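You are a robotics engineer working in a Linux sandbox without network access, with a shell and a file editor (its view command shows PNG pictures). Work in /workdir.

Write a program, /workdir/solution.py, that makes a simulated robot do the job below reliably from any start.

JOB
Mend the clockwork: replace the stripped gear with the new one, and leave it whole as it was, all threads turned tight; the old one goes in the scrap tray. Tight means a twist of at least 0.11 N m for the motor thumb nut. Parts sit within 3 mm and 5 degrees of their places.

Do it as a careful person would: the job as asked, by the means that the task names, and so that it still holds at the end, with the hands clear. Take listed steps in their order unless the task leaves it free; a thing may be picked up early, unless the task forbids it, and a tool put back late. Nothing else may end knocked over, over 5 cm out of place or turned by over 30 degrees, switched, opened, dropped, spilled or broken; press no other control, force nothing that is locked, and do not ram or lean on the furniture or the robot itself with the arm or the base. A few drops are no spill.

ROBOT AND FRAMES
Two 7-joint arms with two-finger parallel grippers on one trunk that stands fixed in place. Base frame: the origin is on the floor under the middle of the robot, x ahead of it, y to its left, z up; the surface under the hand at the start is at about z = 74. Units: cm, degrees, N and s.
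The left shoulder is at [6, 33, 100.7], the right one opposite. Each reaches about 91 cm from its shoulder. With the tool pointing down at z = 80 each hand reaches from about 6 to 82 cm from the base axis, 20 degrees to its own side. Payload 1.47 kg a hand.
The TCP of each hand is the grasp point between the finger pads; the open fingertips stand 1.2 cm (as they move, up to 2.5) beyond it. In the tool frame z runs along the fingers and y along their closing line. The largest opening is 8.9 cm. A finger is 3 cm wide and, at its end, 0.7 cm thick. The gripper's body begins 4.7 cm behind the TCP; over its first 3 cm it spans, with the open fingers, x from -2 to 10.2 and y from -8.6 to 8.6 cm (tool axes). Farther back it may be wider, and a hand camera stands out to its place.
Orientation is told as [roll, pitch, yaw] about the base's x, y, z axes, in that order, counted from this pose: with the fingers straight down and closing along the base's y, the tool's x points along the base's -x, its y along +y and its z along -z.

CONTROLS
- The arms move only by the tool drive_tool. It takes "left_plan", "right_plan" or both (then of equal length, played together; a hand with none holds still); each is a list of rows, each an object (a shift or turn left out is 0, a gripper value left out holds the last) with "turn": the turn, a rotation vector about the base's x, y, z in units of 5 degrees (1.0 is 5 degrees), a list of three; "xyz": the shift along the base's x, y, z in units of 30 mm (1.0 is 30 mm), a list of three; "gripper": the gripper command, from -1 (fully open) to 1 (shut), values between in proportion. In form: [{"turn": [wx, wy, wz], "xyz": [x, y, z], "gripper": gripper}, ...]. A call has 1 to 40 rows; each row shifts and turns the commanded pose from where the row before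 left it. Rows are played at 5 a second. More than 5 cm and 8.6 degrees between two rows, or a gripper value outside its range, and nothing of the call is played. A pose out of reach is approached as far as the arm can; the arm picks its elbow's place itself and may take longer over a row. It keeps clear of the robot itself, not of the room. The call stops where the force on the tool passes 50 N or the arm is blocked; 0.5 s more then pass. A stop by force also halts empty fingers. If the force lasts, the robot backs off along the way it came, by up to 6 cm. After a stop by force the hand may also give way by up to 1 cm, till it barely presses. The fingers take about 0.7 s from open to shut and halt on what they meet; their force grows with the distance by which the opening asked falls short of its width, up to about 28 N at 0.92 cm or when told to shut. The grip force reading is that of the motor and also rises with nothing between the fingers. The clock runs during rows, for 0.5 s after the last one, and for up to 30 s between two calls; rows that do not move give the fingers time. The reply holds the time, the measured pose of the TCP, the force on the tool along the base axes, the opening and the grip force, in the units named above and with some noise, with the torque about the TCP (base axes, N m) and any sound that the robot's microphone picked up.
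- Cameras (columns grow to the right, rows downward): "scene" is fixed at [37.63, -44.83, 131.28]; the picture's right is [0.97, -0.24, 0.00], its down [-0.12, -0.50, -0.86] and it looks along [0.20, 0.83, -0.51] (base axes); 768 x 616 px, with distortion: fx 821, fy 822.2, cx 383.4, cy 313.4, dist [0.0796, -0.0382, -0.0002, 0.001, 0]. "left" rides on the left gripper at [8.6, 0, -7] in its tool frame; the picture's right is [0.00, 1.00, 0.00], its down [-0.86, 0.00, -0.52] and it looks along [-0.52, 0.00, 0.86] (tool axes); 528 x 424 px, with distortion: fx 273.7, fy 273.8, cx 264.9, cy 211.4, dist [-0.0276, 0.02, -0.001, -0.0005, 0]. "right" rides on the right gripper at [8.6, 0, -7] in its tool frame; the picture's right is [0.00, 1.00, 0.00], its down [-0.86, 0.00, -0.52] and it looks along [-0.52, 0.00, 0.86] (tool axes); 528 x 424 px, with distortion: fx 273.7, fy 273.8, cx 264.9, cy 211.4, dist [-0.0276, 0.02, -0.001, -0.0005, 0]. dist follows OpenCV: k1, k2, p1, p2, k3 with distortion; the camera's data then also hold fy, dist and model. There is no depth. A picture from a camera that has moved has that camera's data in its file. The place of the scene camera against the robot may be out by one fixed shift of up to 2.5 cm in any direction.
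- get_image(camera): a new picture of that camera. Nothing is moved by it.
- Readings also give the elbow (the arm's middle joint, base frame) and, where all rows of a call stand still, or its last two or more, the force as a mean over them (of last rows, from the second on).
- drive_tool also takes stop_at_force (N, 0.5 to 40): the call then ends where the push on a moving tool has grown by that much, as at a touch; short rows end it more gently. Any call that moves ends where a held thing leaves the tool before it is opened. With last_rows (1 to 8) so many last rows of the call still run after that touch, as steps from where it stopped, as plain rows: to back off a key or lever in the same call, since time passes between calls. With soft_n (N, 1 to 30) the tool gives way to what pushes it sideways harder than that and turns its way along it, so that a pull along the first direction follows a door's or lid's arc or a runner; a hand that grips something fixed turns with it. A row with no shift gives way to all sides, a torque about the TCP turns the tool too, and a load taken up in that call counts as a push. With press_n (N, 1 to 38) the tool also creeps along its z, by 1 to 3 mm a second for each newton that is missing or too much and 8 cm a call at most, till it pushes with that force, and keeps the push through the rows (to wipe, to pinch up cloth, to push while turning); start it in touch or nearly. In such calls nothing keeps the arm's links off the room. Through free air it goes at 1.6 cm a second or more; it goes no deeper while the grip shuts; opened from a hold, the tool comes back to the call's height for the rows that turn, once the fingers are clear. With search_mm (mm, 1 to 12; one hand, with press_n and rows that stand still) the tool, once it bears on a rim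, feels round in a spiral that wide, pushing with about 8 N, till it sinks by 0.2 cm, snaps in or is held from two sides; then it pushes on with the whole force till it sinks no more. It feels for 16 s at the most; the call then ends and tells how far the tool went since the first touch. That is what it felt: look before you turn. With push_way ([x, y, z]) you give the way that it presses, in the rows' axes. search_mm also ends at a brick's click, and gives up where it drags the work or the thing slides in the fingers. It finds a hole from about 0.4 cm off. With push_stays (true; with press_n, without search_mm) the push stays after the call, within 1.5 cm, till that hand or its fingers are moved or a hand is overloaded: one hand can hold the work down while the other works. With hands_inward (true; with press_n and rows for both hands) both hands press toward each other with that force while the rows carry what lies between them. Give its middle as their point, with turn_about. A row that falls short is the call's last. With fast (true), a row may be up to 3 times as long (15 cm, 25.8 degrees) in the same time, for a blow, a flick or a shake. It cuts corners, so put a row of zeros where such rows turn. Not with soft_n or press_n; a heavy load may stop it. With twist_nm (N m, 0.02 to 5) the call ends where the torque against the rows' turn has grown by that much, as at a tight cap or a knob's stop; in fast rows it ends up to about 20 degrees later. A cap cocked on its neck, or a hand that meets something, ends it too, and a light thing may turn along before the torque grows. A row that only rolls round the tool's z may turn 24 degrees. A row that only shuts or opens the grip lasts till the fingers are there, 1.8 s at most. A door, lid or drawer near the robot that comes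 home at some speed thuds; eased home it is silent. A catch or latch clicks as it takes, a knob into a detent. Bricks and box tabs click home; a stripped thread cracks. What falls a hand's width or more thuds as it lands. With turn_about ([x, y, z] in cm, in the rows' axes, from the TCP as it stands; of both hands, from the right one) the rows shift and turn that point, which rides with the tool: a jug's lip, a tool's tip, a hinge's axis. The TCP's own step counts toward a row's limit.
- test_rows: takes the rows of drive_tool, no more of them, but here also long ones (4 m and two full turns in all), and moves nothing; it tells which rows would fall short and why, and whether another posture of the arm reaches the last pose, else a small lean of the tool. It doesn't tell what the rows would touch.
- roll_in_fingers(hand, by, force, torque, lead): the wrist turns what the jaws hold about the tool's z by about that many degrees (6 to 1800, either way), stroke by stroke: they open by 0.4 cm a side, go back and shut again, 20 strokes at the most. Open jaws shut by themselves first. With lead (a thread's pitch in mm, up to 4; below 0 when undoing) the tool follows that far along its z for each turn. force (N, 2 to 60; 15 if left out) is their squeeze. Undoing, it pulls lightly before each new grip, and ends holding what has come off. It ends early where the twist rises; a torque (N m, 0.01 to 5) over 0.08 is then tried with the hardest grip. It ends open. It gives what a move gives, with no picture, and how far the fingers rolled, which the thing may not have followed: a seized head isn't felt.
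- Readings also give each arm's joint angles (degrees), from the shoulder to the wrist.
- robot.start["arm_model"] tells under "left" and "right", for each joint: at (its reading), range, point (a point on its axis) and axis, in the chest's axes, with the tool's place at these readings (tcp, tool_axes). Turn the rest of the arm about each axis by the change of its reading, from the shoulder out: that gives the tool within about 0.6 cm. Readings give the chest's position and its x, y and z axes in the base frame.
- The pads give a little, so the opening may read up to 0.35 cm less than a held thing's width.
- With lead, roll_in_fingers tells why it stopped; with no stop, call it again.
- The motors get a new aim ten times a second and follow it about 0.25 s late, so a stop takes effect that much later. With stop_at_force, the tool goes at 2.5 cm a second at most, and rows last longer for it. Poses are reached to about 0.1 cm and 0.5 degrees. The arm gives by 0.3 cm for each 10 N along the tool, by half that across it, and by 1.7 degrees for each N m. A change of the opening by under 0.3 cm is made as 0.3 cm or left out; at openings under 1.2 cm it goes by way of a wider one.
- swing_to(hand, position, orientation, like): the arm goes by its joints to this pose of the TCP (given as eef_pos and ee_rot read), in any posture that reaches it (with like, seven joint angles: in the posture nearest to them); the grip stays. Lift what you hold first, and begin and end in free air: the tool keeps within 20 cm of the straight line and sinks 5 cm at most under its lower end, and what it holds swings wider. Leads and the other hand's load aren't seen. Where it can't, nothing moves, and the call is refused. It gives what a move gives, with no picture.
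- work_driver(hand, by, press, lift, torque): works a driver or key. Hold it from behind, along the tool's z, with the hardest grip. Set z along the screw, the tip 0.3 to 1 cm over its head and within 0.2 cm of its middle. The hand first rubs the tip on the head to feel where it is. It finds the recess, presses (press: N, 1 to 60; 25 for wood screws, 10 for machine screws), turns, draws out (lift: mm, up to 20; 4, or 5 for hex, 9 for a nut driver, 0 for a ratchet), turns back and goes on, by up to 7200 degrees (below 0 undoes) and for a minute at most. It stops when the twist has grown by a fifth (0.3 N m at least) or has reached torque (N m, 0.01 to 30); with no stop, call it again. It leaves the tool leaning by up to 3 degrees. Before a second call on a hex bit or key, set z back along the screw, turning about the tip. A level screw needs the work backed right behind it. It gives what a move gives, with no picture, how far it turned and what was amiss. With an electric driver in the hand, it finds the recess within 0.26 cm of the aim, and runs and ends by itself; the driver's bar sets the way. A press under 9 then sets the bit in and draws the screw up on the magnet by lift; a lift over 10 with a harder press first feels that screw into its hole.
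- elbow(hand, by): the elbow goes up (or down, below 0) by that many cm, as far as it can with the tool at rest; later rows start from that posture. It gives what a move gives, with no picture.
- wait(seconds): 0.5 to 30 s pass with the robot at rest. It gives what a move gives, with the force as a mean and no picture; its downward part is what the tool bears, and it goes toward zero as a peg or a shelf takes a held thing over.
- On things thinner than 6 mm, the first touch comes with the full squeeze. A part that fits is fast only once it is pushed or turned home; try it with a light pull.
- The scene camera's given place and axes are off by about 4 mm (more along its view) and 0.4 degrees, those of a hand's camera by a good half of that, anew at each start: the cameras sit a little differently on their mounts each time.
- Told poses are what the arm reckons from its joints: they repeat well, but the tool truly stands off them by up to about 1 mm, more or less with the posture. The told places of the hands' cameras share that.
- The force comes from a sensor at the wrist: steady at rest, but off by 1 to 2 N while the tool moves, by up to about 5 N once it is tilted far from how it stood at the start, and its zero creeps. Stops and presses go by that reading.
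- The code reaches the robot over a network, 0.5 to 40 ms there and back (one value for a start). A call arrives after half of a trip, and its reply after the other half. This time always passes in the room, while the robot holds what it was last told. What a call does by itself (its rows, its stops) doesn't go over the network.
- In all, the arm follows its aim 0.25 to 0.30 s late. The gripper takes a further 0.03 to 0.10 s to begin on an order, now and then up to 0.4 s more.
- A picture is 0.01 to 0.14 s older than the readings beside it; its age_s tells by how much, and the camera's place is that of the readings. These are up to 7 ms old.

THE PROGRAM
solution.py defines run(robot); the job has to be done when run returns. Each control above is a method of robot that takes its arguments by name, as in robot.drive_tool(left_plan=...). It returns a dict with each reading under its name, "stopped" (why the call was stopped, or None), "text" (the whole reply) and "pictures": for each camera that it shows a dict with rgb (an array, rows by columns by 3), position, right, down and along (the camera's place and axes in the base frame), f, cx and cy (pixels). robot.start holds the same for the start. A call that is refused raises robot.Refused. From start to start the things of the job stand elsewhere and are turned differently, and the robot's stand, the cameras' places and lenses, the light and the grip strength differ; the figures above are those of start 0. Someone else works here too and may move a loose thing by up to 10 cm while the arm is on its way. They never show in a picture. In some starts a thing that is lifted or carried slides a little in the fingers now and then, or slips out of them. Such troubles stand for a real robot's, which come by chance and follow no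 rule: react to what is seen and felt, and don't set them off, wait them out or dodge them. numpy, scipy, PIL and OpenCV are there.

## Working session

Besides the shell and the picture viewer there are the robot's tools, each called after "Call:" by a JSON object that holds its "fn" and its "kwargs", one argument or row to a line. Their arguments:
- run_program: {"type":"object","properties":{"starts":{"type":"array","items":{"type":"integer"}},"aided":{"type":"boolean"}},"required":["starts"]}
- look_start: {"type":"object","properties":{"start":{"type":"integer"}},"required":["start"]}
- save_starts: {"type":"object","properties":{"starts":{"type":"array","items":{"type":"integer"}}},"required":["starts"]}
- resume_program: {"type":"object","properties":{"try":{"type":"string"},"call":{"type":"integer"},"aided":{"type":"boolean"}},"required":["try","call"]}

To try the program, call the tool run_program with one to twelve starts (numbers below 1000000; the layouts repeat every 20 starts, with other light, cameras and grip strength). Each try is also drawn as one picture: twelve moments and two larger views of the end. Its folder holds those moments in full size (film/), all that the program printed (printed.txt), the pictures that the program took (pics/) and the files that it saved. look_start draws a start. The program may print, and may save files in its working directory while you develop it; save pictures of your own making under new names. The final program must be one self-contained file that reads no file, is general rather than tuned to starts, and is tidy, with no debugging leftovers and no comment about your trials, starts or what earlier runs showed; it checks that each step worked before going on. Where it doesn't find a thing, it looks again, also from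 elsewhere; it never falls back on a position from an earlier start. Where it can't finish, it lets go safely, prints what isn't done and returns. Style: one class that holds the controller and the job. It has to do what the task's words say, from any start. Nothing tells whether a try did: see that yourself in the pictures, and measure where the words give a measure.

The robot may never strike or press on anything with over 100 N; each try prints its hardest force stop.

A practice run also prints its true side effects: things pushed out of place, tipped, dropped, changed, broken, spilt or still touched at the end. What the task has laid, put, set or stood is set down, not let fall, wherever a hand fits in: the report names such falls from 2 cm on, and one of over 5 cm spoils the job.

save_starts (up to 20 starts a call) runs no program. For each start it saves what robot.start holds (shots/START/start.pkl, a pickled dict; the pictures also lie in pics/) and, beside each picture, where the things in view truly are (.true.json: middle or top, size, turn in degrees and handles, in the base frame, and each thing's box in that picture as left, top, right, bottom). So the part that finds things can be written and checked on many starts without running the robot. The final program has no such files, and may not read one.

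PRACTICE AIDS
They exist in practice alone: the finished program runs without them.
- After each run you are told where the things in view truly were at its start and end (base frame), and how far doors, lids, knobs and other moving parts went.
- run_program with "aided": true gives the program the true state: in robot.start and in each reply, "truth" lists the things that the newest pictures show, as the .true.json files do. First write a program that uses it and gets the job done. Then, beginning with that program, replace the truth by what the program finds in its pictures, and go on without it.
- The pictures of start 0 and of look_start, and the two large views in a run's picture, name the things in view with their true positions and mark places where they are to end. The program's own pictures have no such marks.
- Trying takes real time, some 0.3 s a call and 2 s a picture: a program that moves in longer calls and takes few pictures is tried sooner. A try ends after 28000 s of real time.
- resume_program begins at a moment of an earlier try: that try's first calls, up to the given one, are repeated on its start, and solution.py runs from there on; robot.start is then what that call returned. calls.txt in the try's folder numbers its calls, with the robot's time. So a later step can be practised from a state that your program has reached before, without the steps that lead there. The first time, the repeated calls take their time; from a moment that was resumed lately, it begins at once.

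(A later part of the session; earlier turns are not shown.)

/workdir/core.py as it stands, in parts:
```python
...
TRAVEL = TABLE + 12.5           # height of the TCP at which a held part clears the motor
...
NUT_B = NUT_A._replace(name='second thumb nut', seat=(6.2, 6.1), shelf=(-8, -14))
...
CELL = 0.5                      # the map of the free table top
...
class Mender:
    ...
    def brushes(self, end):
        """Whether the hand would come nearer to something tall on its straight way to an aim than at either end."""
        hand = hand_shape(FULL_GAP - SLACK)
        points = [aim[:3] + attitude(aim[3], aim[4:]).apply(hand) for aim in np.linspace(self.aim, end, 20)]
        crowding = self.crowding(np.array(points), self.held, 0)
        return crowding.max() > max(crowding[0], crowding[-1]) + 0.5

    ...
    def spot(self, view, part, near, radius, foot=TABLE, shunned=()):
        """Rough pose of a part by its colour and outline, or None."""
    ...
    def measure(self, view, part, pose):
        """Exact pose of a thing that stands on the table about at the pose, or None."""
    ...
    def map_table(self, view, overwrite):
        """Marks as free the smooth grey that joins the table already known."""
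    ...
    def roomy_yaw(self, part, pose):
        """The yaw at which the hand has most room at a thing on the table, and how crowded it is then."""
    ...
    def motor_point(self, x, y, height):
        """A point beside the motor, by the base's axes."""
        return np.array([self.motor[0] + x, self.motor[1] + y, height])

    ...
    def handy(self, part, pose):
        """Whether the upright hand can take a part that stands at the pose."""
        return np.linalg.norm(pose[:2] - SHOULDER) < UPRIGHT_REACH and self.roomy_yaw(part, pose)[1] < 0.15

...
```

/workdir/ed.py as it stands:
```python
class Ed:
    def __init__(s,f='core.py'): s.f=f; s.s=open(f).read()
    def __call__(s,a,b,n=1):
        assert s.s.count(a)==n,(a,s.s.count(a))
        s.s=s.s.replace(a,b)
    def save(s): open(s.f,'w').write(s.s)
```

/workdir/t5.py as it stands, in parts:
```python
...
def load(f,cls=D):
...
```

View /workdir/v/a.png

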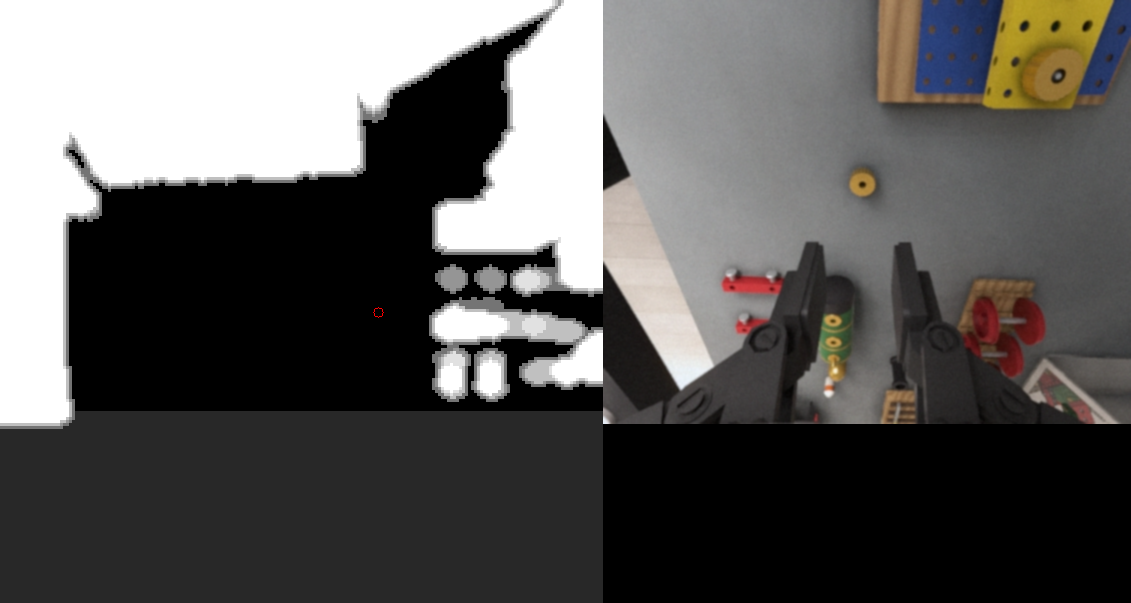

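```bash
cd /workdir && cat > t15.py <<'EOF'
from t5 import *
f=glob.glob('runs/019_start44/043*.pkl')[0]
o,m,v=load(f)
m.free=np.unpackbits(o['free'])[:m.free.size].reshape(m.free.shape)>0
m.map_table(v,True)
seen=m.spot(v,NUT_B,m.places[NUT_B],14); ex=m.measure(v,NUT_B,seen); print(seen,ex,m.motor,m.aim)
m.places[NUT_B]=ex
print(m.roomy_yaw(NUT_B,ex), m.handy(NUT_B,ex), [p.name for p in m.fitted], m.astray)
EOF
python3 t15.py; awk 'NR>=432 && NR<=460' runs/019_start44/log.txt | cut -c1-150
```

```text
   > spot second thumb nut 0.96 [48.04  6.97  0.  ]
[48.04  6.97  0.  ] [47.99  7.13  0.  ] [55.31 21.49  2.56] [ 47.93   7.16  86.49 -87.5    0.     0.     0.  ]
(np.float64(-60.0), np.float64(3.1113423726535934)) False ['governor', 'first thumb nut', 'cover', 'new gear'] {}
   > SETBACK the second thumb nut stands in an awkward place
#380 drive_tool/move/lift 623.3 [47.95, 7.17, 86.47] [0.2, 0.0, -87.3] F [0.0, 0.3, 0.2] T -0.01 g 3.07 0.1 el 22 j7 112  
#381 drive_tool/move/travel 624.4 [47.58, 9.03, 86.52] [0.2, 0.0, -76.3] F [0.3, -0.3, 0.0] T 0.0 g 8.88 0.1 el 23 j7 121  
#382 PIC 44 circle/locate/recover
#383 drive_tool/move/travel 627.2 [49.87, 7.98, 86.51] [-0.1, 0.0, -156.6] F [0.3, 0.3, 0.1] T 0.0 g 8.88 0.0 el 23 j7 44  
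#384 PIC 45 circle/locate/recover
#385 drive_tool/move/travel 630.1 [49.07, 5.44, 86.52] [0.0, -0.1, 123.5] F [-0.1, -0.2, 0.5] T 0.0 g 8.88 0.2 el 24 j7 -30  
#386 PIC 46 circle/locate/recover
#387 drive_tool/move/travel 632.9 [46.52, 5.71, 86.5] [-0.1, 0.1, 43.3] F [0.3, -0.1, 0.4] T 0.0 g 8.88 0.0 el 26 j7 -106  
#388 PIC 47 circle/locate/recover
   > scan 0.94 [47.986  7.133 74.7  ]
   > fits [(4981, 3), (4979, 5), (4974, 2), (4967, 3), (4960, 3), (4951, 4), (4943, 2), (4782, 175), (4771, 177)]
   > outline 0.84 [47.971  7.105 74.715] [-0.004  0.06   0.998]
#389 drive_tool/move/travel 641.8 [48.02, 7.22, 86.53] [0.0, -0.2, -89.9] F [-0.3, 0.0, 0.2] T 0.0 g 3.07 0.0 el 23 j7 111  
#390 PIC 48 find/pick_up/screw_on
   > spot second thumb nut 0.98 [47.97  6.9   0.  ]
#391 drive_tool/move/travel 642.9 [48.02, 7.22, 86.53] [0.0, -0.2, -89.9] F [-0.3, 0.1, 0.1] T 0.0 g 3.07 0.0 el 23 j7 111  
#392 drive_tool/move/grasp 644.0 [48.01, 7.16, 79.1] [0.0, -0.2, -90.0] F [-0.1, 0.1, 0.4] T 0.0 g 3.07 0.1 el 19 j7 104  
#393 drive_tool/move/lower 646.8 [47.95, 7.13, 76.8] [0.0, -0.2, -90.0] F [0.0, 0.1, 0.3] T 0.0 g 3.07 0.0 el 18 j7 103  
#394 drive_tool/set_jaws/close_on 647.7 [47.96, 7.13, 76.8] [0.0, -0.2, -90.0] F [0.1, 0.1, 0.4] T 0.0 g 1.85 27.9 el 18 j7 103  
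#395 drive_tool/move/lift 649.1 [47.98, 7.15, 78.33] [0.0, -0.2, -90.0] F [-0.1, 0.1, 0.2] T -0.01 g 1.85 27.9 el 19 j7 104  
#396 drive_tool/move/lift 650.4 [47.97, 7.16, 86.5] [0.0, -0.2, -89.9] F [0.0, 0.2, -0.1] T -0.01 g 1.85 27.9 el 23 j7 111  
#397 drive_tool/move/travel 652.4 [55.04, 27.72, 86.51] [0.1, 0.2, -87.2] F [0.2, 0.2, -0.1] T 0.0 g 1.85 27.7 el 25 j7 86  
#398 PIC 49 approach/offer/screw_on
#399 drive_tool/move/offer 653.5 [54.97, 27.65, 85.09] [0.0, 0.1, -87.2] F [0.0, 0.1, -0.2] T 0.0 g 1.85 27.9 el 25 j7 84  
#400 PIC 50 offer/screw_on/MAIN
   > in hand [0.   0.06 0.  ]
#401 drive_tool/move/offer 654.5 [54.95, 27.58, 84.49] [0.0, 0.1, -87.2] F [0.3, -0.1, 0.2] T -0.01 g 1.85 27.8 el 24 j7 84  
   > offer second thumb nut [54.99 27.64 82.9 ] [-0.04 -0.06  1.59] -0.05
```

```bash
cd /workdir && cat > t15.py <<'EOF'
from t5 import *
ims=[]
for n in (39,40,41,42,43):
    f=glob.glob('runs/019_start44/%03d*.pkl'%n)[0]
    o,m,v=load(f)
    m.free=np.unpackbits(o['free'])[:m.free.size].reshape(m.free.shape)>0
    a=m.free.copy(); m.map_table(v,not m.held); b=m.free
    im=np.dstack([np.uint8(x)*200 for x in (a,b,b)])[::-1,::-1][40:160,30:170]
    p=np.uint8(np.clip(v['rgb'],0,255))[...,::-1].copy(); p[v['table']>0,1]=255
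    ims.append(np.vstack([cv2.resize(im,(280,240),interpolation=0),cv2.resize(p,(280,225))])); print(f,m.held)
cv2.imwrite('v/a.png',np.hstack(ims))
EOF
python3 t15.py
```

```text
runs/019_start44/039_find-pick_up-screw_on.pkl None
runs/019_start44/040_approach-offer-screw_on.pkl Part(name='first thumb nut', colour='brass', half=(0.95,), bulk=0.75, top=1.3, bore=0.27, grasp=2.8, width=1.87, profile=((0.55, 0.2, True), (0.95, 1.3, True)), seat=(-6.2, 6.1), shelf=(-1, -14))
runs/019_start44/041_offer-screw_on-MAIN.pkl Part(name='first thumb nut', colour='brass', half=(0.95,), bulk=0.75, top=1.3, bore=0.27, grasp=2.8, width=1.87, profile=((0.55, 0.2, True), (0.95, 1.3, True)), seat=(-6.2, 6.1), shelf=(-1, -14))
runs/019_start44/042_approach-check_seat-screw_on.pkl None
runs/019_start44/043_find-pick_up-screw_on.pkl None
```

View /workdir/v/a.png

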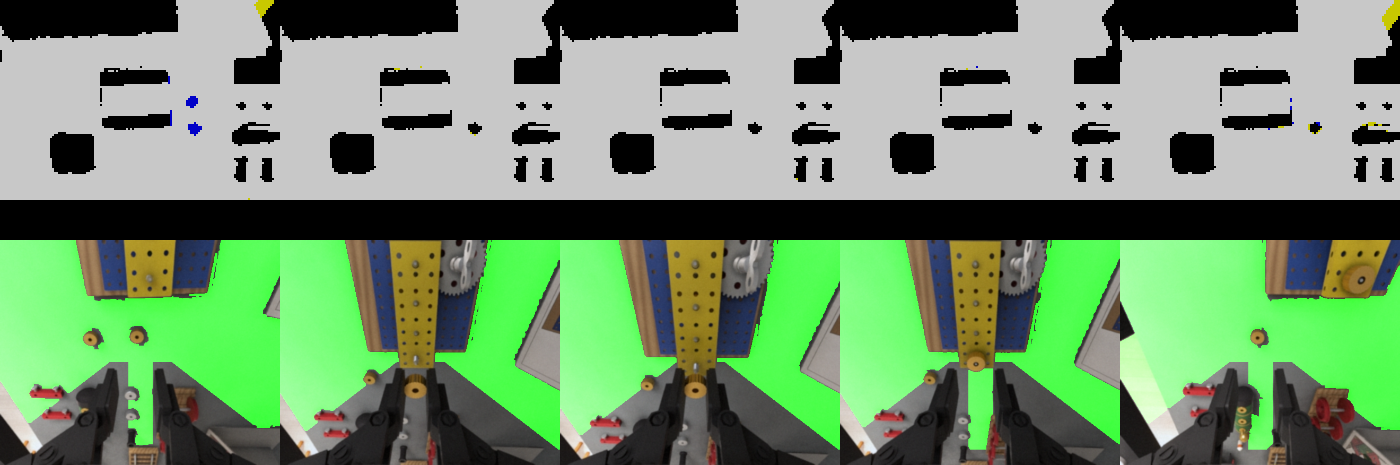

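```bash
cd /workdir && python3 - <<'EOF'
from ed import Ed
rep=Ed()
rep("""        depth = CELL * cv2.distanceTransform(np.uint8(unknown & self.on_table), cv2.DIST_L2, 3)
""","""        unknown = cv2.morphologyEx(np.uint8(unknown), cv2.MORPH_OPEN, cv2.getStructuringElement(cv2.MORPH_CROSS, (3, 3)))
        depth = CELL * cv2.distanceTransform(unknown * self.on_table, cv2.DIST_L2, 3)
""")
rep("""        heights = np.minimum(unknown * (1 + 4 * depth), 25)
""","""        heights = np.minimum(unknown + 4 * depth, 25)
""")
rep('''"""Guessed heights of the unknown things on the table; a wide one counts as tall."""''','''"""Guessed heights of the unknown things on the table; a wide one counts as tall, a sliver as shadow."""''')
rep.save()
EOF
cat > t15.py <<'EOF'
from t5 import *
f=glob.glob('runs/019_start44/043*.pkl')[0]
o,m,v=load(f)
m.free=np.unpackbits(o['free'])[:m.free.size].reshape(m.free.shape)>0
m.map_table(v,True)
ex=np.array([47.99,7.13,0]); m.places[NUT_B]=ex
print(m.roomy_yaw(NUT_B,ex), m.handy(NUT_B,ex), m.left_edge)
o,m,v=load(glob.glob('runs/019_start51/069*.pkl')[0])
print(m.roomy_yaw(NUT_B,np.array([54.8,6.8,0])), m.left_edge)
t=time.time(); print(m.brushes(np.r_[m.motor_point(6,0,TRAVEL),-270,0,0,0]),time.time()-t)
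m.aim=np.r_[m.motor_point(8,0,TRAVEL),-90,0,0,0]; print(m.brushes(np.r_[m.motor_point(8,0,TRAVEL),-270,0,0,0]))
EOF
python3 t15.py; python3 mk.py dev/inject.py
```

```text
(np.float64(-90.0), np.float64(0.0)) True 60.0
(np.float64(-270.0), np.float64(0.0)) 55.5
False 0.00970149040222168
False
```

Call:
{"fn": "run_program", "kwargs": {
  "starts": [49,51,56,14,15,17,19],
  "aided": true
}}

```text
start 49: the program ran to its end; ended at 866 s after 517 calls; force stops 0; side effects: none; picture: runs/022_start49/film.png
truly, at the start (base frame, cm): red spring barrel middle [49.1, 14.2, 77.5], turned -90.0 degrees; steel double gear middle [45.3, 14.2, 78.5], turned -90.0 degrees; new gear middle [50.8, 24.4, 75.1], turned 167.0 degrees; green governor middle [45.3, 8.3, 79.0], turned -90.0 degrees; yellow motor cover middle [45.3, 11.6, 79.6], turned -90.0 degrees; motor winder middle [49.1, 14.2, 80.5], turned -90.0 degrees; motor thumb nut middle [45.3, 17.8, 80.8], turned -90.0 degrees; motor thumb nut middle [45.3, 5.4, 80.8], turned -90.0 degrees; stripped gear middle [45.3, 11.2, 78.8], turned -90.0 degrees; scrap tray top [39.8, 35.1, 74.4], turned 48.0 degrees; scrap tray middle [39.8, 35.1, 75.1], turned 48.0 degrees; green boiler middle [35.8, -17.7, 76.3], turned -90.0 degrees; boiler collar middle [43.3, -14.5, 74.4], turned -90.0 degrees; motor base middle [45.3, 11.6, 77.7], turned -90.0 degrees; red wheelset middle [52.3, -15.9, 76.6], turned -90.0 degrees; red buffer beam middle [27.8, -14.0, 74.5], turned -90.0 degrees
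truly, at the end (base frame, cm): red spring barrel middle [49.1, 14.0, 77.5], turned -90.0 degrees; steel double gear middle [45.3, 14.0, 78.5], turned -90.0 degrees; new gear middle [45.3, 11.0, 78.8], turned 166.0 degrees; green governor middle [45.3, 8.1, 79.0], turned -89.0 degrees; yellow motor cover middle [45.3, 11.4, 79.6], turned -90.0 degrees; motor winder middle [49.1, 14.0, 80.5], turned -90.0 degrees; motor thumb nut middle [45.3, 17.6, 80.8], turned 110.0 degrees; motor thumb nut middle [45.3, 5.2, 80.8], turned 123.0 degrees; stripped gear middle [39.7, 35.3, 75.5], turned -87.0 degrees; scrap tray top [39.8, 35.1, 74.4], turned 48.0 degrees; scrap tray middle [39.8, 35.1, 75.1], turned 48.0 degrees; steel whistle middle [27.8, -27.5, 75.2], turned -90.0 degrees; brass steam dome middle [35.8, -28.5, 75.0], turned -90.0 degrees; white lantern middle [34.8, -32.5, 75.1], turned -90.0 degrees; white lantern middle [27.8, -32.5, 75.1], turned -90.0 degrees; green boiler middle [35.8, -17.7, 76.3], turned -90.0 degrees
INJECT governor at [-0.1 -3.3  8. ] 
the governor slipped out of the fingers
the posture was kept: it found no way there; nothing moved
the posture was kept: it found no way there; nothing moved
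INJECT stripped gear at [-0.  -0.4  8.3] 
the stripped gear slipped out of the fingers
the posture was kept: it found no way there; nothing moved
the arm was stopped in row 4 (left hand): the arm was blocked; the commanded pose is now the measured one
the posture was kept: it found no way there; nothing moved
the posture was kept: it found no way there; nothing moved
the governor slipped out of the fingers
INJECT cover at [-18.5  -3.2   8.3] refit
the cover slipped out of the fingers
the first thumb nut slipped out of the fingers
The clockwork is mended.

start 51: the program ran to its end; ended at 857 s after 524 calls; force stops 0; side effects: none; picture: runs/022_start51/film.png
truly, at the start (base frame, cm): red spring barrel middle [59.1, 19.2, 77.5], turned -90.0 degrees; steel double gear middle [55.3, 19.2, 78.5], turned -90.0 degrees; new gear middle [60.2, 34.5, 75.1], turned 115.0 degrees; yellow motor cover middle [55.3, 16.6, 79.6], turned -90.0 degrees; motor winder middle [59.1, 19.2, 80.5], turned -90.0 degrees; motor thumb nut middle [55.3, 22.8, 80.8], turned -90.0 degrees; motor thumb nut middle [55.3, 10.4, 80.8], turned -90.0 degrees; stripped gear middle [55.3, 16.2, 78.8], turned -90.0 degrees; scrap tray top [41.8, 32.0, 74.4], turned -90.0 degrees; red buffer beam middle [37.8, -9.0, 74.5], turned -90.0 degrees; green boiler middle [45.8, -12.7, 76.3], turned -90.0 degrees; scrap tray middle [41.8, 32.0, 75.1], turned -90.0 degrees; red buffer beam middle [37.8, -15.5, 74.5], turned -90.0 degrees; boiler collar middle [53.3, -9.5, 74.4], turned -90.0 degrees; steel whistle middle [37.8, -22.5, 75.2], turned -90.0 degrees; boiler collar middle [53.3, -15.7, 74.4], turned -90.0 degrees
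truly, at the end (base frame, cm): red spring barrel middle [59.0, 19.3, 77.5], turned -90.0 degrees; steel double gear middle [55.2, 19.3, 78.5], turned -90.0 degrees; new gear middle [55.2, 16.3, 78.8], turned 115.0 degrees; yellow motor cover middle [55.2, 16.8, 79.6], turned -90.0 degrees; motor winder middle [59.0, 19.3, 80.5], turned -90.0 degrees; motor thumb nut middle [55.2, 22.9, 80.8], turned -23.0 degrees; motor thumb nut middle [55.2, 10.5, 80.8], turned -49.0 degrees; stripped gear middle [41.9, 32.2, 75.5], turned -90.0 degrees; scrap tray top [41.8, 32.0, 74.4], turned -90.0 degrees; scrap tray middle [41.8, 32.0, 75.1], turned -90.0 degrees; motor base middle [55.2, 16.7, 77.7], turned -90.0 degrees; white lantern middle [37.8, -27.5, 75.1], turned -90.0 degrees; steel whistle middle [37.8, -22.5, 75.2], turned -90.0 degrees; engine frame middle [40.3, -41.5, 78.5], turned -90.0 degrees; white lantern middle [44.8, -27.5, 75.1], turned -90.0 degrees; red buffer beam middle [37.8, -15.5, 74.5], turned -90.0 degrees
INJECT first thumb nut at [ -0.5 -10.   12.5] 
the first thumb nut slipped out of the fingers
the second thumb nut slipped out of the fingers
INJECT governor at [-11.5  -2.    4.3] refit
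the governor slipped out of the fingers
the first thumb nut has shifted in the fingers
INJECT second thumb nut at [ -8.9 -10.2   4.3] refit
the second thumb nut slipped out of the fingers
The clockwork is mended.

start 56: the program ran to its end; ended at 834 s after 506 calls; force stops 0; side effects: none; picture: runs/022_start56/film.png
truly, at the start (base frame, cm): red spring barrel middle [49.1, 14.2, 77.5], turned -90.0 degrees; steel double gear middle [45.3, 14.2, 78.5], turned -90.0 degrees; new gear middle [49.3, 24.8, 75.1], turned -139.0 degrees; green governor middle [45.3, 8.3, 79.0], turned -90.0 degrees; yellow motor cover middle [45.3, 11.6, 79.6], turned -90.0 degrees; motor winder middle [49.1, 14.2, 80.5], turned -90.0 degrees; motor thumb nut middle [45.3, 17.8, 80.8], turned -90.0 degrees; motor thumb nut middle [45.3, 5.4, 80.8], turned -90.0 degrees; stripped gear middle [45.3, 11.2, 78.8], turned -90.0 degrees; scrap tray top [34.6, 28.1, 74.4], turned -80.0 degrees; red wheelset middle [52.3, -15.9, 76.6], turned -90.0 degrees; boiler collar middle [43.3, -14.5, 74.4], turned -90.0 degrees; scrap tray middle [34.6, 28.1, 75.1], turned -80.0 degrees; green boiler middle [35.8, -17.7, 76.3], turned -90.0 degrees; red wheelset middle [52.3, -21.5, 76.6], turned -90.0 degrees; motor base middle [45.3, 11.6, 77.7], turned -90.0 degrees
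truly, at the end (base frame, cm): red spring barrel middle [49.0, 14.3, 77.5], turned -89.0 degrees; steel double gear middle [45.2, 14.3, 78.5], turned -89.0 degrees; new gear middle [45.2, 11.3, 78.8], turned -138.0 degrees; green governor middle [45.3, 8.4, 79.0], turned -89.0 degrees; yellow motor cover middle [45.2, 11.7, 79.6], turned -89.0 degrees; motor winder middle [49.0, 14.3, 80.5], turned -89.0 degrees; motor thumb nut middle [45.1, 17.9, 80.8], turned -25.0 degrees; motor thumb nut middle [45.3, 5.5, 80.8], turned 123.0 degrees; stripped gear middle [34.8, 28.4, 75.5], turned -93.0 degrees; scrap tray top [34.6, 28.1, 74.4], turned -80.0 degrees; scrap tray middle [34.6, 28.1, 75.1], turned -80.0 degrees; motor base middle [45.2, 11.7, 77.7], turned -89.0 degrees; steel whistle middle [27.8, -27.5, 75.2], turned -90.0 degrees; brass steam dome middle [35.8, -28.5, 75.0], turned -90.0 degrees; white lantern middle [34.8, -32.5, 75.1], turned -90.0 degrees; white lantern middle [27.8, -32.5, 75.1], turned -90.0 degrees
INJECT second thumb nut at [-0.1  6.2 10.6] 
the second thumb nut slipped out of the fingers
INJECT governor at [ 0.  -3.3  8.6] 
the governor slipped out of the fingers
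the posture was kept: it found no way there; nothing moved
the posture was kept: it found no way there; nothing moved
INJECT stripped gear at [-0.1 -0.4  9.6] 
the stripped gear slipped out of the fingers
the posture was kept: it found no way there; nothing moved
the arm was stopped in row 4 (left hand): the arm was blocked (forearm on something outside); the commanded pose is now the measured one
the posture was kept: it found no way there; nothing moved
the posture was kept: it found no way there; nothing moved
the jaws shut to 0.72 cm on the second thumb nut
The clockwork is mended.

start 14: the program ran to its end; ended at 928 s after 546 calls; force stops 0; side effects: none; picture: runs/022_start14/film.png
truly, at the start (base frame, cm): red spring barrel middle [69.1, 14.2, 77.5], turned -90.0 degrees; steel double gear middle [65.3, 14.2, 78.5], turned -90.0 degrees; new gear middle [70.2, 25.5, 75.1], turned -158.0 degrees; yellow motor cover middle [65.3, 11.6, 79.6], turned -90.0 degrees; motor winder middle [69.1, 14.2, 80.5], turned -90.0 degrees; motor thumb nut middle [65.3, 17.8, 80.8], turned -90.0 degrees; motor thumb nut middle [65.3, 5.4, 80.8], turned -90.0 degrees; stripped gear middle [65.3, 11.2, 78.8], turned -90.0 degrees; scrap tray top [59.0, 35.9, 74.4], turned -165.0 degrees; scrap tray middle [59.0, 35.9, 75.1], turned -165.0 degrees; red buffer beam middle [47.8, -14.0, 74.5], turned -90.0 degrees; green boiler middle [55.8, -17.7, 76.3], turned -90.0 degrees; red buffer beam middle [47.8, -20.5, 74.5], turned -90.0 degrees; boiler collar middle [63.3, -14.5, 74.4], turned -90.0 degrees; motor base middle [65.3, 11.6, 77.7], turned -90.0 degrees; steel whistle middle [47.8, -27.5, 75.2], turned -90.0 degrees
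truly, at the end (base frame, cm): red spring barrel middle [69.1, 14.2, 77.5], turned -90.0 degrees; steel double gear middle [65.3, 14.2, 78.5], turned -90.0 degrees; new gear middle [65.3, 11.2, 78.8], turned -89.0 degrees; yellow motor cover middle [65.3, 11.6, 79.6], turned -90.0 degrees; motor winder middle [69.1, 14.2, 80.5], turned -90.0 degrees; motor thumb nut middle [65.3, 17.8, 80.8], turned 93.0 degrees; motor thumb nut middle [65.3, 5.4, 80.8], turned -35.0 degrees; stripped gear middle [59.1, 36.2, 75.5], turned -48.0 degrees; scrap tray top [59.0, 35.9, 74.4], turned -165.0 degrees; scrap tray middle [59.0, 35.9, 75.1], turned -165.0 degrees; motor base middle [65.3, 11.6, 77.7], turned -90.0 degrees; steel whistle middle [47.8, -27.5, 75.2], turned -90.0 degrees; white lantern middle [47.8, -32.5, 75.1], turned -90.0 degrees; red buffer beam middle [47.8, -20.5, 74.5], turned -90.0 degrees; red buffer beam middle [47.8, -14.0, 74.5], turned -90.0 degrees; white lantern middle [54.8, -32.5, 75.1], turned -90.0 degrees
INJECT first thumb nut at [ 0.  -6.2 12.5] 
the first thumb nut slipped out of the fingers
the second thumb nut slipped out of the fingers
the new gear slipped out of the fingers
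INJECT governor at [-11.4  -2.    4.7] refit
the governor slipped out of the fingers
the first thumb nut slipped out of the fingers
INJECT second thumb nut at [ -7.9 -14.    4.3] refit
the second thumb nut slipped out of the fingers
The clockwork is mended.

start 15: the program ran to its end; ended at 718 s after 437 calls; force stops 0; side effects: none; picture: runs/022_start15/film.png
truly, at the start (base frame, cm): red spring barrel middle [54.1, 19.2, 77.5], turned -90.0 degrees; steel double gear middle [50.3, 19.2, 78.5], turned -90.0 degrees; new gear middle [51.0, 31.8, 75.1], turned -34.0 degrees; green governor middle [50.3, 13.3, 79.0], turned -90.0 degrees; yellow motor cover middle [50.3, 16.6, 79.6], turned -90.0 degrees; motor winder middle [54.1, 19.2, 80.5], turned -90.0 degrees; motor thumb nut middle [50.3, 22.8, 80.8], turned -90.0 degrees; motor thumb nut middle [50.3, 10.4, 80.8], turned -90.0 degrees; stripped gear middle [50.3, 16.2, 78.8], turned -90.0 degrees; scrap tray top [36.8, 32.0, 74.4], turned -90.0 degrees; boiler collar middle [48.3, -9.5, 74.4], turned -90.0 degrees; motor base middle [50.3, 16.6, 77.7], turned -90.0 degrees; red wheelset middle [57.3, -10.9, 76.6], turned -90.0 degrees; green boiler middle [40.8, -12.7, 76.3], turned -90.0 degrees; red buffer beam middle [32.8, -9.0, 74.5], turned -90.0 degrees; boiler collar middle [48.3, -15.7, 74.4], turned -90.0 degrees
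truly, at the end (base frame, cm): red spring barrel middle [54.1, 19.2, 77.5], turned -90.0 degrees; steel double gear middle [50.3, 19.1, 78.5], turned -90.0 degrees; new gear middle [50.3, 16.1, 78.8], turned -33.0 degrees; yellow motor cover middle [50.3, 16.5, 79.6], turned -90.0 degrees; motor winder middle [54.1, 19.2, 80.5], turned -90.0 degrees; motor thumb nut middle [50.2, 22.7, 80.8], turned 98.0 degrees; motor thumb nut middle [50.3, 10.3, 80.8], turned 123.0 degrees; stripped gear middle [36.9, 32.2, 75.5], turned -90.0 degrees; scrap tray top [36.8, 32.0, 74.4], turned -90.0 degrees; scrap tray middle [36.8, 32.0, 75.1], turned -90.0 degrees; motor base middle [50.3, 16.5, 77.7], turned -90.0 degrees; white lantern middle [32.8, -27.5, 75.1], turned -90.0 degrees; steel whistle middle [32.8, -22.5, 75.2], turned -90.0 degrees; white lantern middle [39.8, -27.5, 75.1], turned -90.0 degrees; engine frame middle [35.3, -41.5, 78.5], turned -90.0 degrees; brass steam dome middle [40.8, -23.5, 75.0], turned -90.0 degrees
INJECT cover at [ 0.  -1.2  7.9] 
the cover slipped out of the fingers
INJECT stripped gear at [-0.  -0.4 12.4] 
the stripped gear slipped out of the fingers
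INJECT governor at [ 0.  -3.3 18.5] refit
the governor slipped out of the fingers
The clockwork is mended.

start 17: the program ran to its end; ended at 787 s after 486 calls; force stops 0; side effects: none; picture: runs/022_start17/film.png
truly, at the start (base frame, cm): red spring barrel middle [54.1, 19.2, 77.5], turned -90.0 degrees; steel double gear middle [50.3, 19.2, 78.5], turned -90.0 degrees; new gear middle [61.9, 18.3, 75.1], turned -156.0 degrees; green governor middle [50.3, 13.3, 79.0], turned -90.0 degrees; yellow motor cover middle [50.3, 16.6, 79.6], turned -90.0 degrees; motor winder middle [54.1, 19.2, 80.5], turned -90.0 degrees; motor thumb nut middle [50.3, 22.8, 80.8], turned -90.0 degrees; motor thumb nut middle [50.3, 10.4, 80.8], turned -90.0 degrees; stripped gear middle [50.3, 16.2, 78.8], turned -90.0 degrees; scrap tray top [48.0, 40.0, 74.4], turned -43.0 degrees; boiler collar middle [48.3, -9.5, 74.4], turned -90.0 degrees; scrap tray middle [48.0, 40.0, 75.1], turned -43.0 degrees; red wheelset middle [57.3, -10.9, 76.6], turned -90.0 degrees; green boiler middle [40.8, -12.7, 76.3], turned -90.0 degrees; motor base middle [50.3, 16.6, 77.7], turned -90.0 degrees; boiler collar middle [48.3, -15.7, 74.4], turned -90.0 degrees
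truly, at the end (base frame, cm): red spring barrel middle [53.9, 19.1, 77.5], turned -90.0 degrees; steel double gear middle [50.1, 19.1, 78.5], turned -90.0 degrees; new gear middle [50.2, 16.0, 78.8], turned -162.0 degrees; green governor middle [50.1, 13.2, 79.0], turned -90.0 degrees; yellow motor cover middle [50.2, 16.5, 79.6], turned -90.0 degrees; motor winder middle [54.0, 19.1, 80.5], turned -90.0 degrees; motor thumb nut middle [50.2, 22.7, 80.8], turned -53.0 degrees; motor thumb nut middle [50.1, 10.3, 80.8], turned -26.0 degrees; stripped gear middle [48.1, 40.1, 75.5], turned -86.0 degrees; scrap tray top [48.0, 40.0, 74.4], turned -43.0 degrees; scrap tray middle [48.0, 40.0, 75.1], turned -43.0 degrees; white lantern middle [32.8, -27.5, 75.1], turned -90.0 degrees; steel whistle middle [32.8, -22.5, 75.2], turned -90.0 degrees; motor base middle [50.2, 16.5, 77.7], turned -90.0 degrees; white lantern middle [39.8, -27.5, 75.1], turned -90.0 degrees; engine frame middle [35.3, -41.5, 78.5], turned -90.0 degrees
INJECT first thumb nut at [-0.  -6.2 12.5] 
the first thumb nut slipped out of the fingers
INJECT second thumb nut at [ 0.   6.1 12.5] 
the second thumb nut slipped out of the fingers
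the jaws shut to 0.0 cm on the new gear
INJECT new gear at [11.6 11.1 12.5] refit
the new gear slipped out of the fingers
The clockwork is mended.

start 19: the program ran to its end; ended at 781 s after 466 calls; force stops 0; side effects: none; picture: runs/022_start19/film.png
truly, at the start (base frame, cm): red spring barrel middle [49.1, 14.2, 77.5], turned -90.0 degrees; steel double gear middle [45.3, 14.2, 78.5], turned -90.0 degrees; new gear middle [31.2, -5.1, 75.1], turned -116.0 degrees; green governor middle [45.3, 8.3, 79.0], turned -90.0 degrees; yellow motor cover middle [45.3, 11.6, 79.6], turned -90.0 degrees; motor winder middle [49.1, 14.2, 80.5], turned -90.0 degrees; motor thumb nut middle [45.3, 17.8, 80.8], turned -90.0 degrees; motor thumb nut middle [45.3, 5.4, 80.8], turned -90.0 degrees; stripped gear middle [45.3, 11.2, 78.8], turned -90.0 degrees; scrap tray top [44.9, 34.8, 74.4], turned 99.0 degrees; scrap tray middle [44.9, 34.8, 75.1], turned 99.0 degrees; clockwork leaflet middle [65.9, 20.7, 87.3], turned -87.0 degrees; red wheelset middle [52.3, -15.9, 76.6], turned -90.0 degrees; motor base middle [45.3, 11.6, 77.7], turned -90.0 degrees; boiler collar middle [43.3, -14.5, 74.4], turned -90.0 degrees; green boiler middle [35.8, -17.7, 76.3], turned -90.0 degrees
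truly, at the end (base frame, cm): red spring barrel middle [49.2, 14.2, 77.5], turned -90.0 degrees; steel double gear middle [45.4, 14.2, 78.5], turned -90.0 degrees; new gear middle [45.4, 11.2, 78.8], turned -114.0 degrees; yellow motor cover middle [45.4, 11.6, 79.6], turned -90.0 degrees; motor winder middle [49.2, 14.2, 80.5], turned -90.0 degrees; motor thumb nut middle [45.4, 17.8, 80.8], turned -149.0 degrees; motor thumb nut middle [45.4, 5.4, 80.8], turned 122.0 degrees; stripped gear middle [45.0, 35.2, 75.5], turned -84.0 degrees; scrap tray top [44.9, 34.8, 74.4], turned 99.0 degrees; scrap tray middle [44.9, 34.8, 75.1], turned 99.0 degrees; clockwork leaflet middle [65.9, 20.7, 87.3], turned -87.0 degrees; steel whistle middle [27.8, -27.5, 75.2], turned -90.0 degrees; brass steam dome middle [35.8, -28.5, 75.0], turned -90.0 degrees; white lantern middle [34.8, -32.5, 75.1], turned -90.0 degrees; motor base middle [45.4, 11.6, 77.7], turned -90.0 degrees; white lantern middle [27.8, -32.5, 75.1], turned -90.0 degrees
INJECT second thumb nut at [-4.8 -5.9 12.5] 
the second thumb nut slipped out of the fingers
INJECT stripped gear at [-0.  -0.4  8.2] 
the stripped gear slipped out of the fingers
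INJECT second thumb nut at [ -7.9 -13.9   6.3] refit
the second thumb nut slipped out of the fingers
The clockwork is mended.
```

```bash
cd /workdir && grep -n -B32 -A16 "SETBACK the arm was" runs/022_start49/log.txt | sed -E 's/ F \[[^]]*\] T [-0-9.]+//' | cut -c1-190; grep -n -B8 -A10 "SETBACK the arm was" runs/022_start56/log.txt | sed -E 's/ F \[[^]]*\] T [-0-9.]+//' | cut -c1-190
```

```text
231-#212 drive_tool/move/lift 358.1 [45.17, 11.24, 86.37] [0.0, 0.2, -90.3] g 2.12 0.0 el 19 j7 96  
232-#213 drive_tool/move/travel 359.5 [44.67, 13.13, 86.44] [0.2, 0.2, -74.0] g 8.88 0.0 el 19 j7 108  
233-#214 PIC 19 circle/locate/recover
234-#215 drive_tool/move/travel 361.4 [45.88, 12.68, 86.44] [0.4, 0.2, -114.1] g 8.88 0.0 el 22 j7 76  
235-#216 drive_tool/move/travel 363.2 [47.01, 12.14, 86.46] [0.1, 0.1, -154.0] g 8.88 0.0 el 23 j7 39  
236-#217 PIC 20 circle/locate/recover
237-#218 drive_tool/move/travel 365.1 [46.66, 10.88, 86.48] [0.1, 0.0, 166.0] g 8.88 0.0 el 24 j7 3  
238-#219 drive_tool/move/travel 366.9 [46.35, 9.63, 86.47] [0.1, 0.2, 126.0] g 8.88 0.1 el 25 j7 -34  
239-#220 PIC 21 circle/locate/recover
240-#221 drive_tool/move/travel 369.0 [45.09, 9.76, 86.46] [0.2, 0.3, 85.8] g 8.88 0.0 el 26 j7 -70  
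241-#222 drive_tool/move/travel 370.8 [43.8, 9.91, 86.47] [0.2, 0.4, 45.8] g 8.88 0.0 el 28 j7 -107  
242-#223 PIC 22 circle/locate/recover
243-   > scan 0.64 [45.2  11.25 78.2 ]
244-   > fits [(3853, 174), (3851, 173), (3850, 172), (3848, 174), (3847, 171), (3846, 176), (3846, 173), (3846, 177), (3844, 173)]
245-   > outline 0.92 [45.279 11.424 78.169] [-0.04  -0.095 -0.995]
246-#224 drive_tool/move/travel 375.4 [44.17, 10.26, 86.48] [0.1, 0.3, 101.9] g 2.48 0.0 el 28 j7 -52  
247-#225 drive_tool/move/travel 377.6 [44.5, 10.54, 86.44] [0.0, 0.3, 157.9] g 2.48 0.1 el 27 j7 3  
248-#226 drive_tool/move/travel 379.8 [44.92, 10.88, 86.47] [0.0, 0.4, -146.2] g 2.48 0.0 el 27 j7 57  
249-#227 drive_tool/move/travel 382.0 [45.23, 11.3, 86.45] [0.2, 0.2, -90.4] g 2.48 0.0 el 25 j7 109  
250-#228 PIC 23 approach/take_seated/lift_off
251-   > spot stripped gear 0.79 [45.21 11.12  0.  ]
252-#229 drive_tool/move/grasp 383.4 [45.27, 11.28, 83.64] [0.2, 0.2, -90.5] g 2.48 0.0 el 23 j7 104  
253-#230 drive_tool/move/lower 386.2 [45.2, 11.31, 81.37] [0.2, 0.2, -90.5] g 2.48 0.1 el 21 j7 101  
254-#231 drive_tool/set_jaws/close_on 387.2 [45.2, 11.3, 81.37] [0.2, 0.2, -90.5] g 1.28 27.6 el 21 j7 101  
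255-#232 drive_tool/move/lift 388.2 [45.18, 11.3, 81.66] [0.2, 0.2, -90.5] g 1.28 28.1 el 21 j7 101  
256-#233 drive_tool/move/lift 389.4 [45.19, 11.31, 82.18] [0.2, 0.2, -90.5] g 1.28 27.6 el 22 j7 102  
257-#234 drive_tool/move/lift 392.0 [45.26, 11.27, 84.57] [0.2, 0.2, -90.5] g 1.28 28.2 el 23 j7 106  
258-#235 drive_tool/move/lift 393.1 [45.21, 11.3, 86.51] [0.2, 0.2, -90.5] g 1.28 27.5 el 25 j7 109  
259-#236 drive_tool/move/travel 394.9 [42.39, 23.37, 86.54] [0.2, 0.2, -89.0] g 1.28 28.1 el 42 j7 126  
260-#237 drive_tool/move/lift 396.3 [42.41, 23.38, 92.5] [0.2, 0.2, -88.9] g 1.28 28.7 el 45 j7 128  
261-#238 drive_tool/move/tuck_elbow 397.8 [42.39, 23.43, 86.47] [0.2, 0.2, -89.0] g 1.28 28.0 el 42 j7 126  
262-#239 drive_tool/move/travel 399.0 [41.2, 28.41, 86.4] [0.3, 0.2, -88.2] g 1.28 27.7 el 46 j7 125 stopped in row 4 (left hand): the arm was blocked; the commanded pose is now the measured
263:   > SETBACK the arm was stopped in row 4 (left hand): the arm was blocked; the commanded pose is now the measured one
264-#240 back_off/MAIN/_run_code 400.5 [41.17, 28.45, 86.45] [0.2, 0.1, -88.1] g 1.28 28.2 el 37 j7 107  
265-#241 drive_tool/move/back_off 402.5 [42.41, 23.5, 86.55] [0.2, 0.2, -88.7] g 1.28 28.4 el 36 j7 112  
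266-#242 drive_tool/move/lift 403.5 [42.4, 23.51, 86.55] [0.2, 0.2, -88.7] g 1.28 27.9 el 36 j7 112  
267-#243 drive_tool/move/travel 405.3 [39.56, 35.61, 86.58] [0.1, 0.0, -86.9] g 1.28 27.6 el 40 j7 104  
268-#244 drive_tool/move/lift 406.7 [39.63, 35.55, 92.59] [0.1, 0.0, -86.9] g 1.28 28.3 el 42 j7 105  
269-#245 drive_tool/move/tuck_elbow 408.2 [39.6, 35.59, 86.53] [0.1, 0.0, -86.9] g 1.28 28.2 el 40 j7 104  
270-#246 drive_tool/move/lift 409.6 [39.61, 35.51, 92.53] [0.2, 0.0, -86.9] g 1.28 27.7 el 41 j7 105  
271-#247 drive_tool/move/tuck_elbow 411.1 [39.57, 35.54, 86.5] [0.1, 0.0, -86.9] g 1.28 28.2 el 40 j7 104  
272-#248 PIC 24 find/scrap/remove
273-   > spot scrap tray 0.69 [39.63 35.29 48.  ]
274-#249 drive_tool/move/set_down 412.2 [39.59, 35.34, 86.52] [0.1, 0.0, -86.9] g 1.28 27.3 el 40 j7 104  
275-#250 drive_tool/move/set_down 413.6 [39.59, 35.31, 80.72] [0.2, 0.0, -86.9] g 1.28 27.4 el 37 j7 100  
276-#251 drive_tool/move/lower 417.4 [39.58, 35.31, 78.14] [0.1, 0.0, -86.9] g 1.28 28.2 el 35 j7 94 stopped in row 16 (left hand): the force on the tool changed by as much as was asked; the
277-#252 drive_tool/move/lower 418.4 [39.57, 35.31, 78.14] [0.1, 0.0, -86.9] g 1.28 27.8 el 35 j7 94 stopped in row 2 (left hand): the force on the tool changed by as much as was asked; the 
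278-   > set down 0.07
279-#253 drive_tool/set_jaws/let_go 419.4 [39.57, 35.3, 78.14] [0.1, 0.0, -86.9] g 2.52 0.1 el 35 j7 94  
289-#261 drive_tool/move/lift 428.3 [45.19, 11.21, 81.63] [0.2, -0.1, -89.4] g 1.28 27.8 el 21 j7 102  
290-#262 drive_tool/move/lift 429.5 [45.2, 11.23, 82.17] [0.2, -0.1, -89.3] g 1.28 28.1 el 22 j7 103  
291-#263 drive_tool/move/lift 432.1 [45.21, 11.2, 84.65] [0.2, -0.1, -89.4] g 1.28 27.6 el 24 j7 108  
292-#264 drive_tool/move/lift 433.1 [45.28, 11.25, 86.4] [0.2, -0.1, -89.3] g 1.28 28.3 el 26 j7 111  
293-#265 drive_tool/move/travel 434.7 [39.99, 19.72, 86.49] [-0.1, 0.0, -90.9] g 1.28 27.9 el 42 j7 130  
294-#266 drive_tool/move/lift 436.1 [40.0, 19.75, 92.47] [-0.1, 0.0, -90.9] g 1.28 28.5 el 45 j7 132  
295-#267 drive_tool/move/tuck_elbow 437.5 [40.07, 19.72, 86.45] [-0.1, 0.0, -90.9] g 1.28 27.8 el 42 j7 130  
296-#268 drive_tool/move/travel 438.6 [37.98, 22.95, 86.41] [0.1, 0.1, -92.1] g 1.28 28.3 el 46 j7 131 stopped in row 4 (left hand): the arm was blocked (forearm on something outside); the c
297:   > SETBACK the arm was stopped in row 4 (left hand): the arm was blocked (forearm on something outside); the commanded pose is now the measured one
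298-#269 back_off/MAIN/_run_code 440.0 [37.99, 23.02, 86.45] [0.1, -0.1, -92.0] g 1.28 28.0 el 37 j7 112  
299-#270 drive_tool/move/back_off 441.6 [40.06, 19.72, 86.5] [-0.1, 0.1, -91.0] g 1.28 27.6 el 36 j7 116  
300-#271 drive_tool/move/lift 442.6 [40.04, 19.74, 86.5] [-0.1, 0.1, -91.0] g 1.28 27.7 el 36 j7 116  
301-#272 drive_tool/move/travel 444.2 [34.87, 28.26, 86.53] [-0.2, 0.2, -92.9] g 1.28 27.4 el 42 j7 113  
302-#273 drive_tool/move/lift 445.6 [34.86, 28.24, 92.56] [0.2, 0.1, -92.8] g 1.28 28.3 el 44 j7 113  
303-#274 drive_tool/move/tuck_elbow 447.1 [34.89, 28.31, 86.49] [0.2, 0.1, -92.8] g 1.28 27.3 el 42 j7 113  
304-#275 drive_tool/move/lift 448.4 [34.88, 28.26, 92.62] [0.2, 0.1, -92.8] g 1.28 27.2 el 44 j7 113  
305-#276 drive_tool/move/tuck_elbow 449.9 [34.91, 28.24, 86.52] [0.2, 0.1, -92.8] g 1.28 27.9 el 42 j7 113  
306-#277 PIC 29 find/scrap/remove
307-   > spot scrap tray 0.76 [ 34.67  28.39 -84.  ]
```

```bash
cd /workdir && grep -h "swing/" runs/022_*/log.txt | awk '{for(i=1;i<=NF;i++) if($i=="g" && $(i+2)>10) print}' | cut -c1-170; echo; for d in runs/0{0,1,2}*_start{9,16,29,49,56,19,22,42,2}; do [ -f $d/log.txt ] && echo $d max el $(grep -o " el [0-9]*" $d/log.txt | awk '{print $2}' | sort -n | tail -1) scrap: $(grep -B4 "find/scrap" $d/log.txt | head -5| grep -o " el [0-9]*" | tr -d '\n'); done; python3 -c "
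import pickle;m=pickle.load(open('shots/9/start.pkl','rb'))['arm_model']['left']
for k,v in m.items(): print(k,v)"
```

```text
#166 swing/tuck_elbow/travel 286.9 [41.07, 14.38, 92.43] [0.1, 0.0, -90.1] F [-0.4, -0.1, -0.1] T 0.01 g 3.8 27.8 el 22 j7 96  
#235 swing/tuck_elbow/travel 388.5 [43.66, 24.09, 92.55] [0.0, -0.1, -90.1] F [-1.1, -0.2, -0.6] T 0.01 g 1.29 28.4 el 25 j7 87  
#193 swing/tuck_elbow/travel 322.1 [40.89, 14.43, 92.48] [0.1, 0.1, -90.1] F [0.1, -0.5, -0.3] T 0.0 g 3.81 27.5 el 22 j7 96  
#344 swing/tuck_elbow/travel 533.8 [45.98, 14.54, 92.51] [0.0, 0.0, -90.1] F [-0.6, -0.4, -0.7] T -0.01 g 3.81 28.0 el 22 j7 96  

runs/008_start9 max el scrap:
runs/008_start16 max el scrap:
runs/008_start2 max el scrap:
runs/009_start2 max el scrap:
runs/011_start9 max el 44 scrap: el 30 el 30 el 30 el 33
runs/012_start29 max el 36 scrap: el 29 el 29 el 30 el 34
runs/019_start49 max el 47 scrap:
runs/019_start56 max el 45 scrap: el 26 el 26 el 30 el 44
runs/012_start22 max el 48 scrap: el 30 el 31 el 31 el 33
runs/015_start22 max el 44 scrap: el 21 el 23 el 24 el 20
runs/019_start42 max el 46 scrap: el 22 el 25 el 27 el 21
runs/010_start2 max el scrap:
runs/022_start49 max el 46 scrap: el 42 el 40 el 41 el 40
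runs/020_start56 max el 27 scrap:
runs/021_start56 max el 28 scrap:
runs/022_start56 max el 46 scrap: el 44 el 42 el 44 el 42
runs/022_start19 max el 42 scrap: el 19 el 19 el 23 el 25
at [40.88, -39.35, -22.9, 127.31, -14.25, 89.81, -157.17]
range [[-175.0, 175.0], [-116.0, 118.0], [-175.0, 175.0], [-3.0, 181.0], [-175.0, 175.0], [-95.0, 178.0], [-175.0, 175.0]]
point [[6.0, 33.0, 0.0], [6.0, 33.0, 0.0], [-8.05, 45.16, 22.66], [-3.88, 44.26, 25.72], [28.45, 32.71, 33.09], [28.45, 32.71, 33.09], [35.45, 29.75, 23.38]]
axis [[0.0, 0.0, -1.0], [0.6545, 0.7561, 0.0], [0.4794, -0.415, -0.7733], [0.3753, 0.8934, -0.2468], [-0.9215, 0.3883, 0.0042], [0.3883, 0.9215, -0.0007], [0.0011, 0.0003, 1.0]]
slides [False, False, False, False, False, False, False]
tcp [35.43, 29.75, 8.4]
tool_axes [[-1.0, 0.0004, 0.0011], [0.0004, 1.0, -0.0003], [-0.0011, -0.0003, -1.0]]
```

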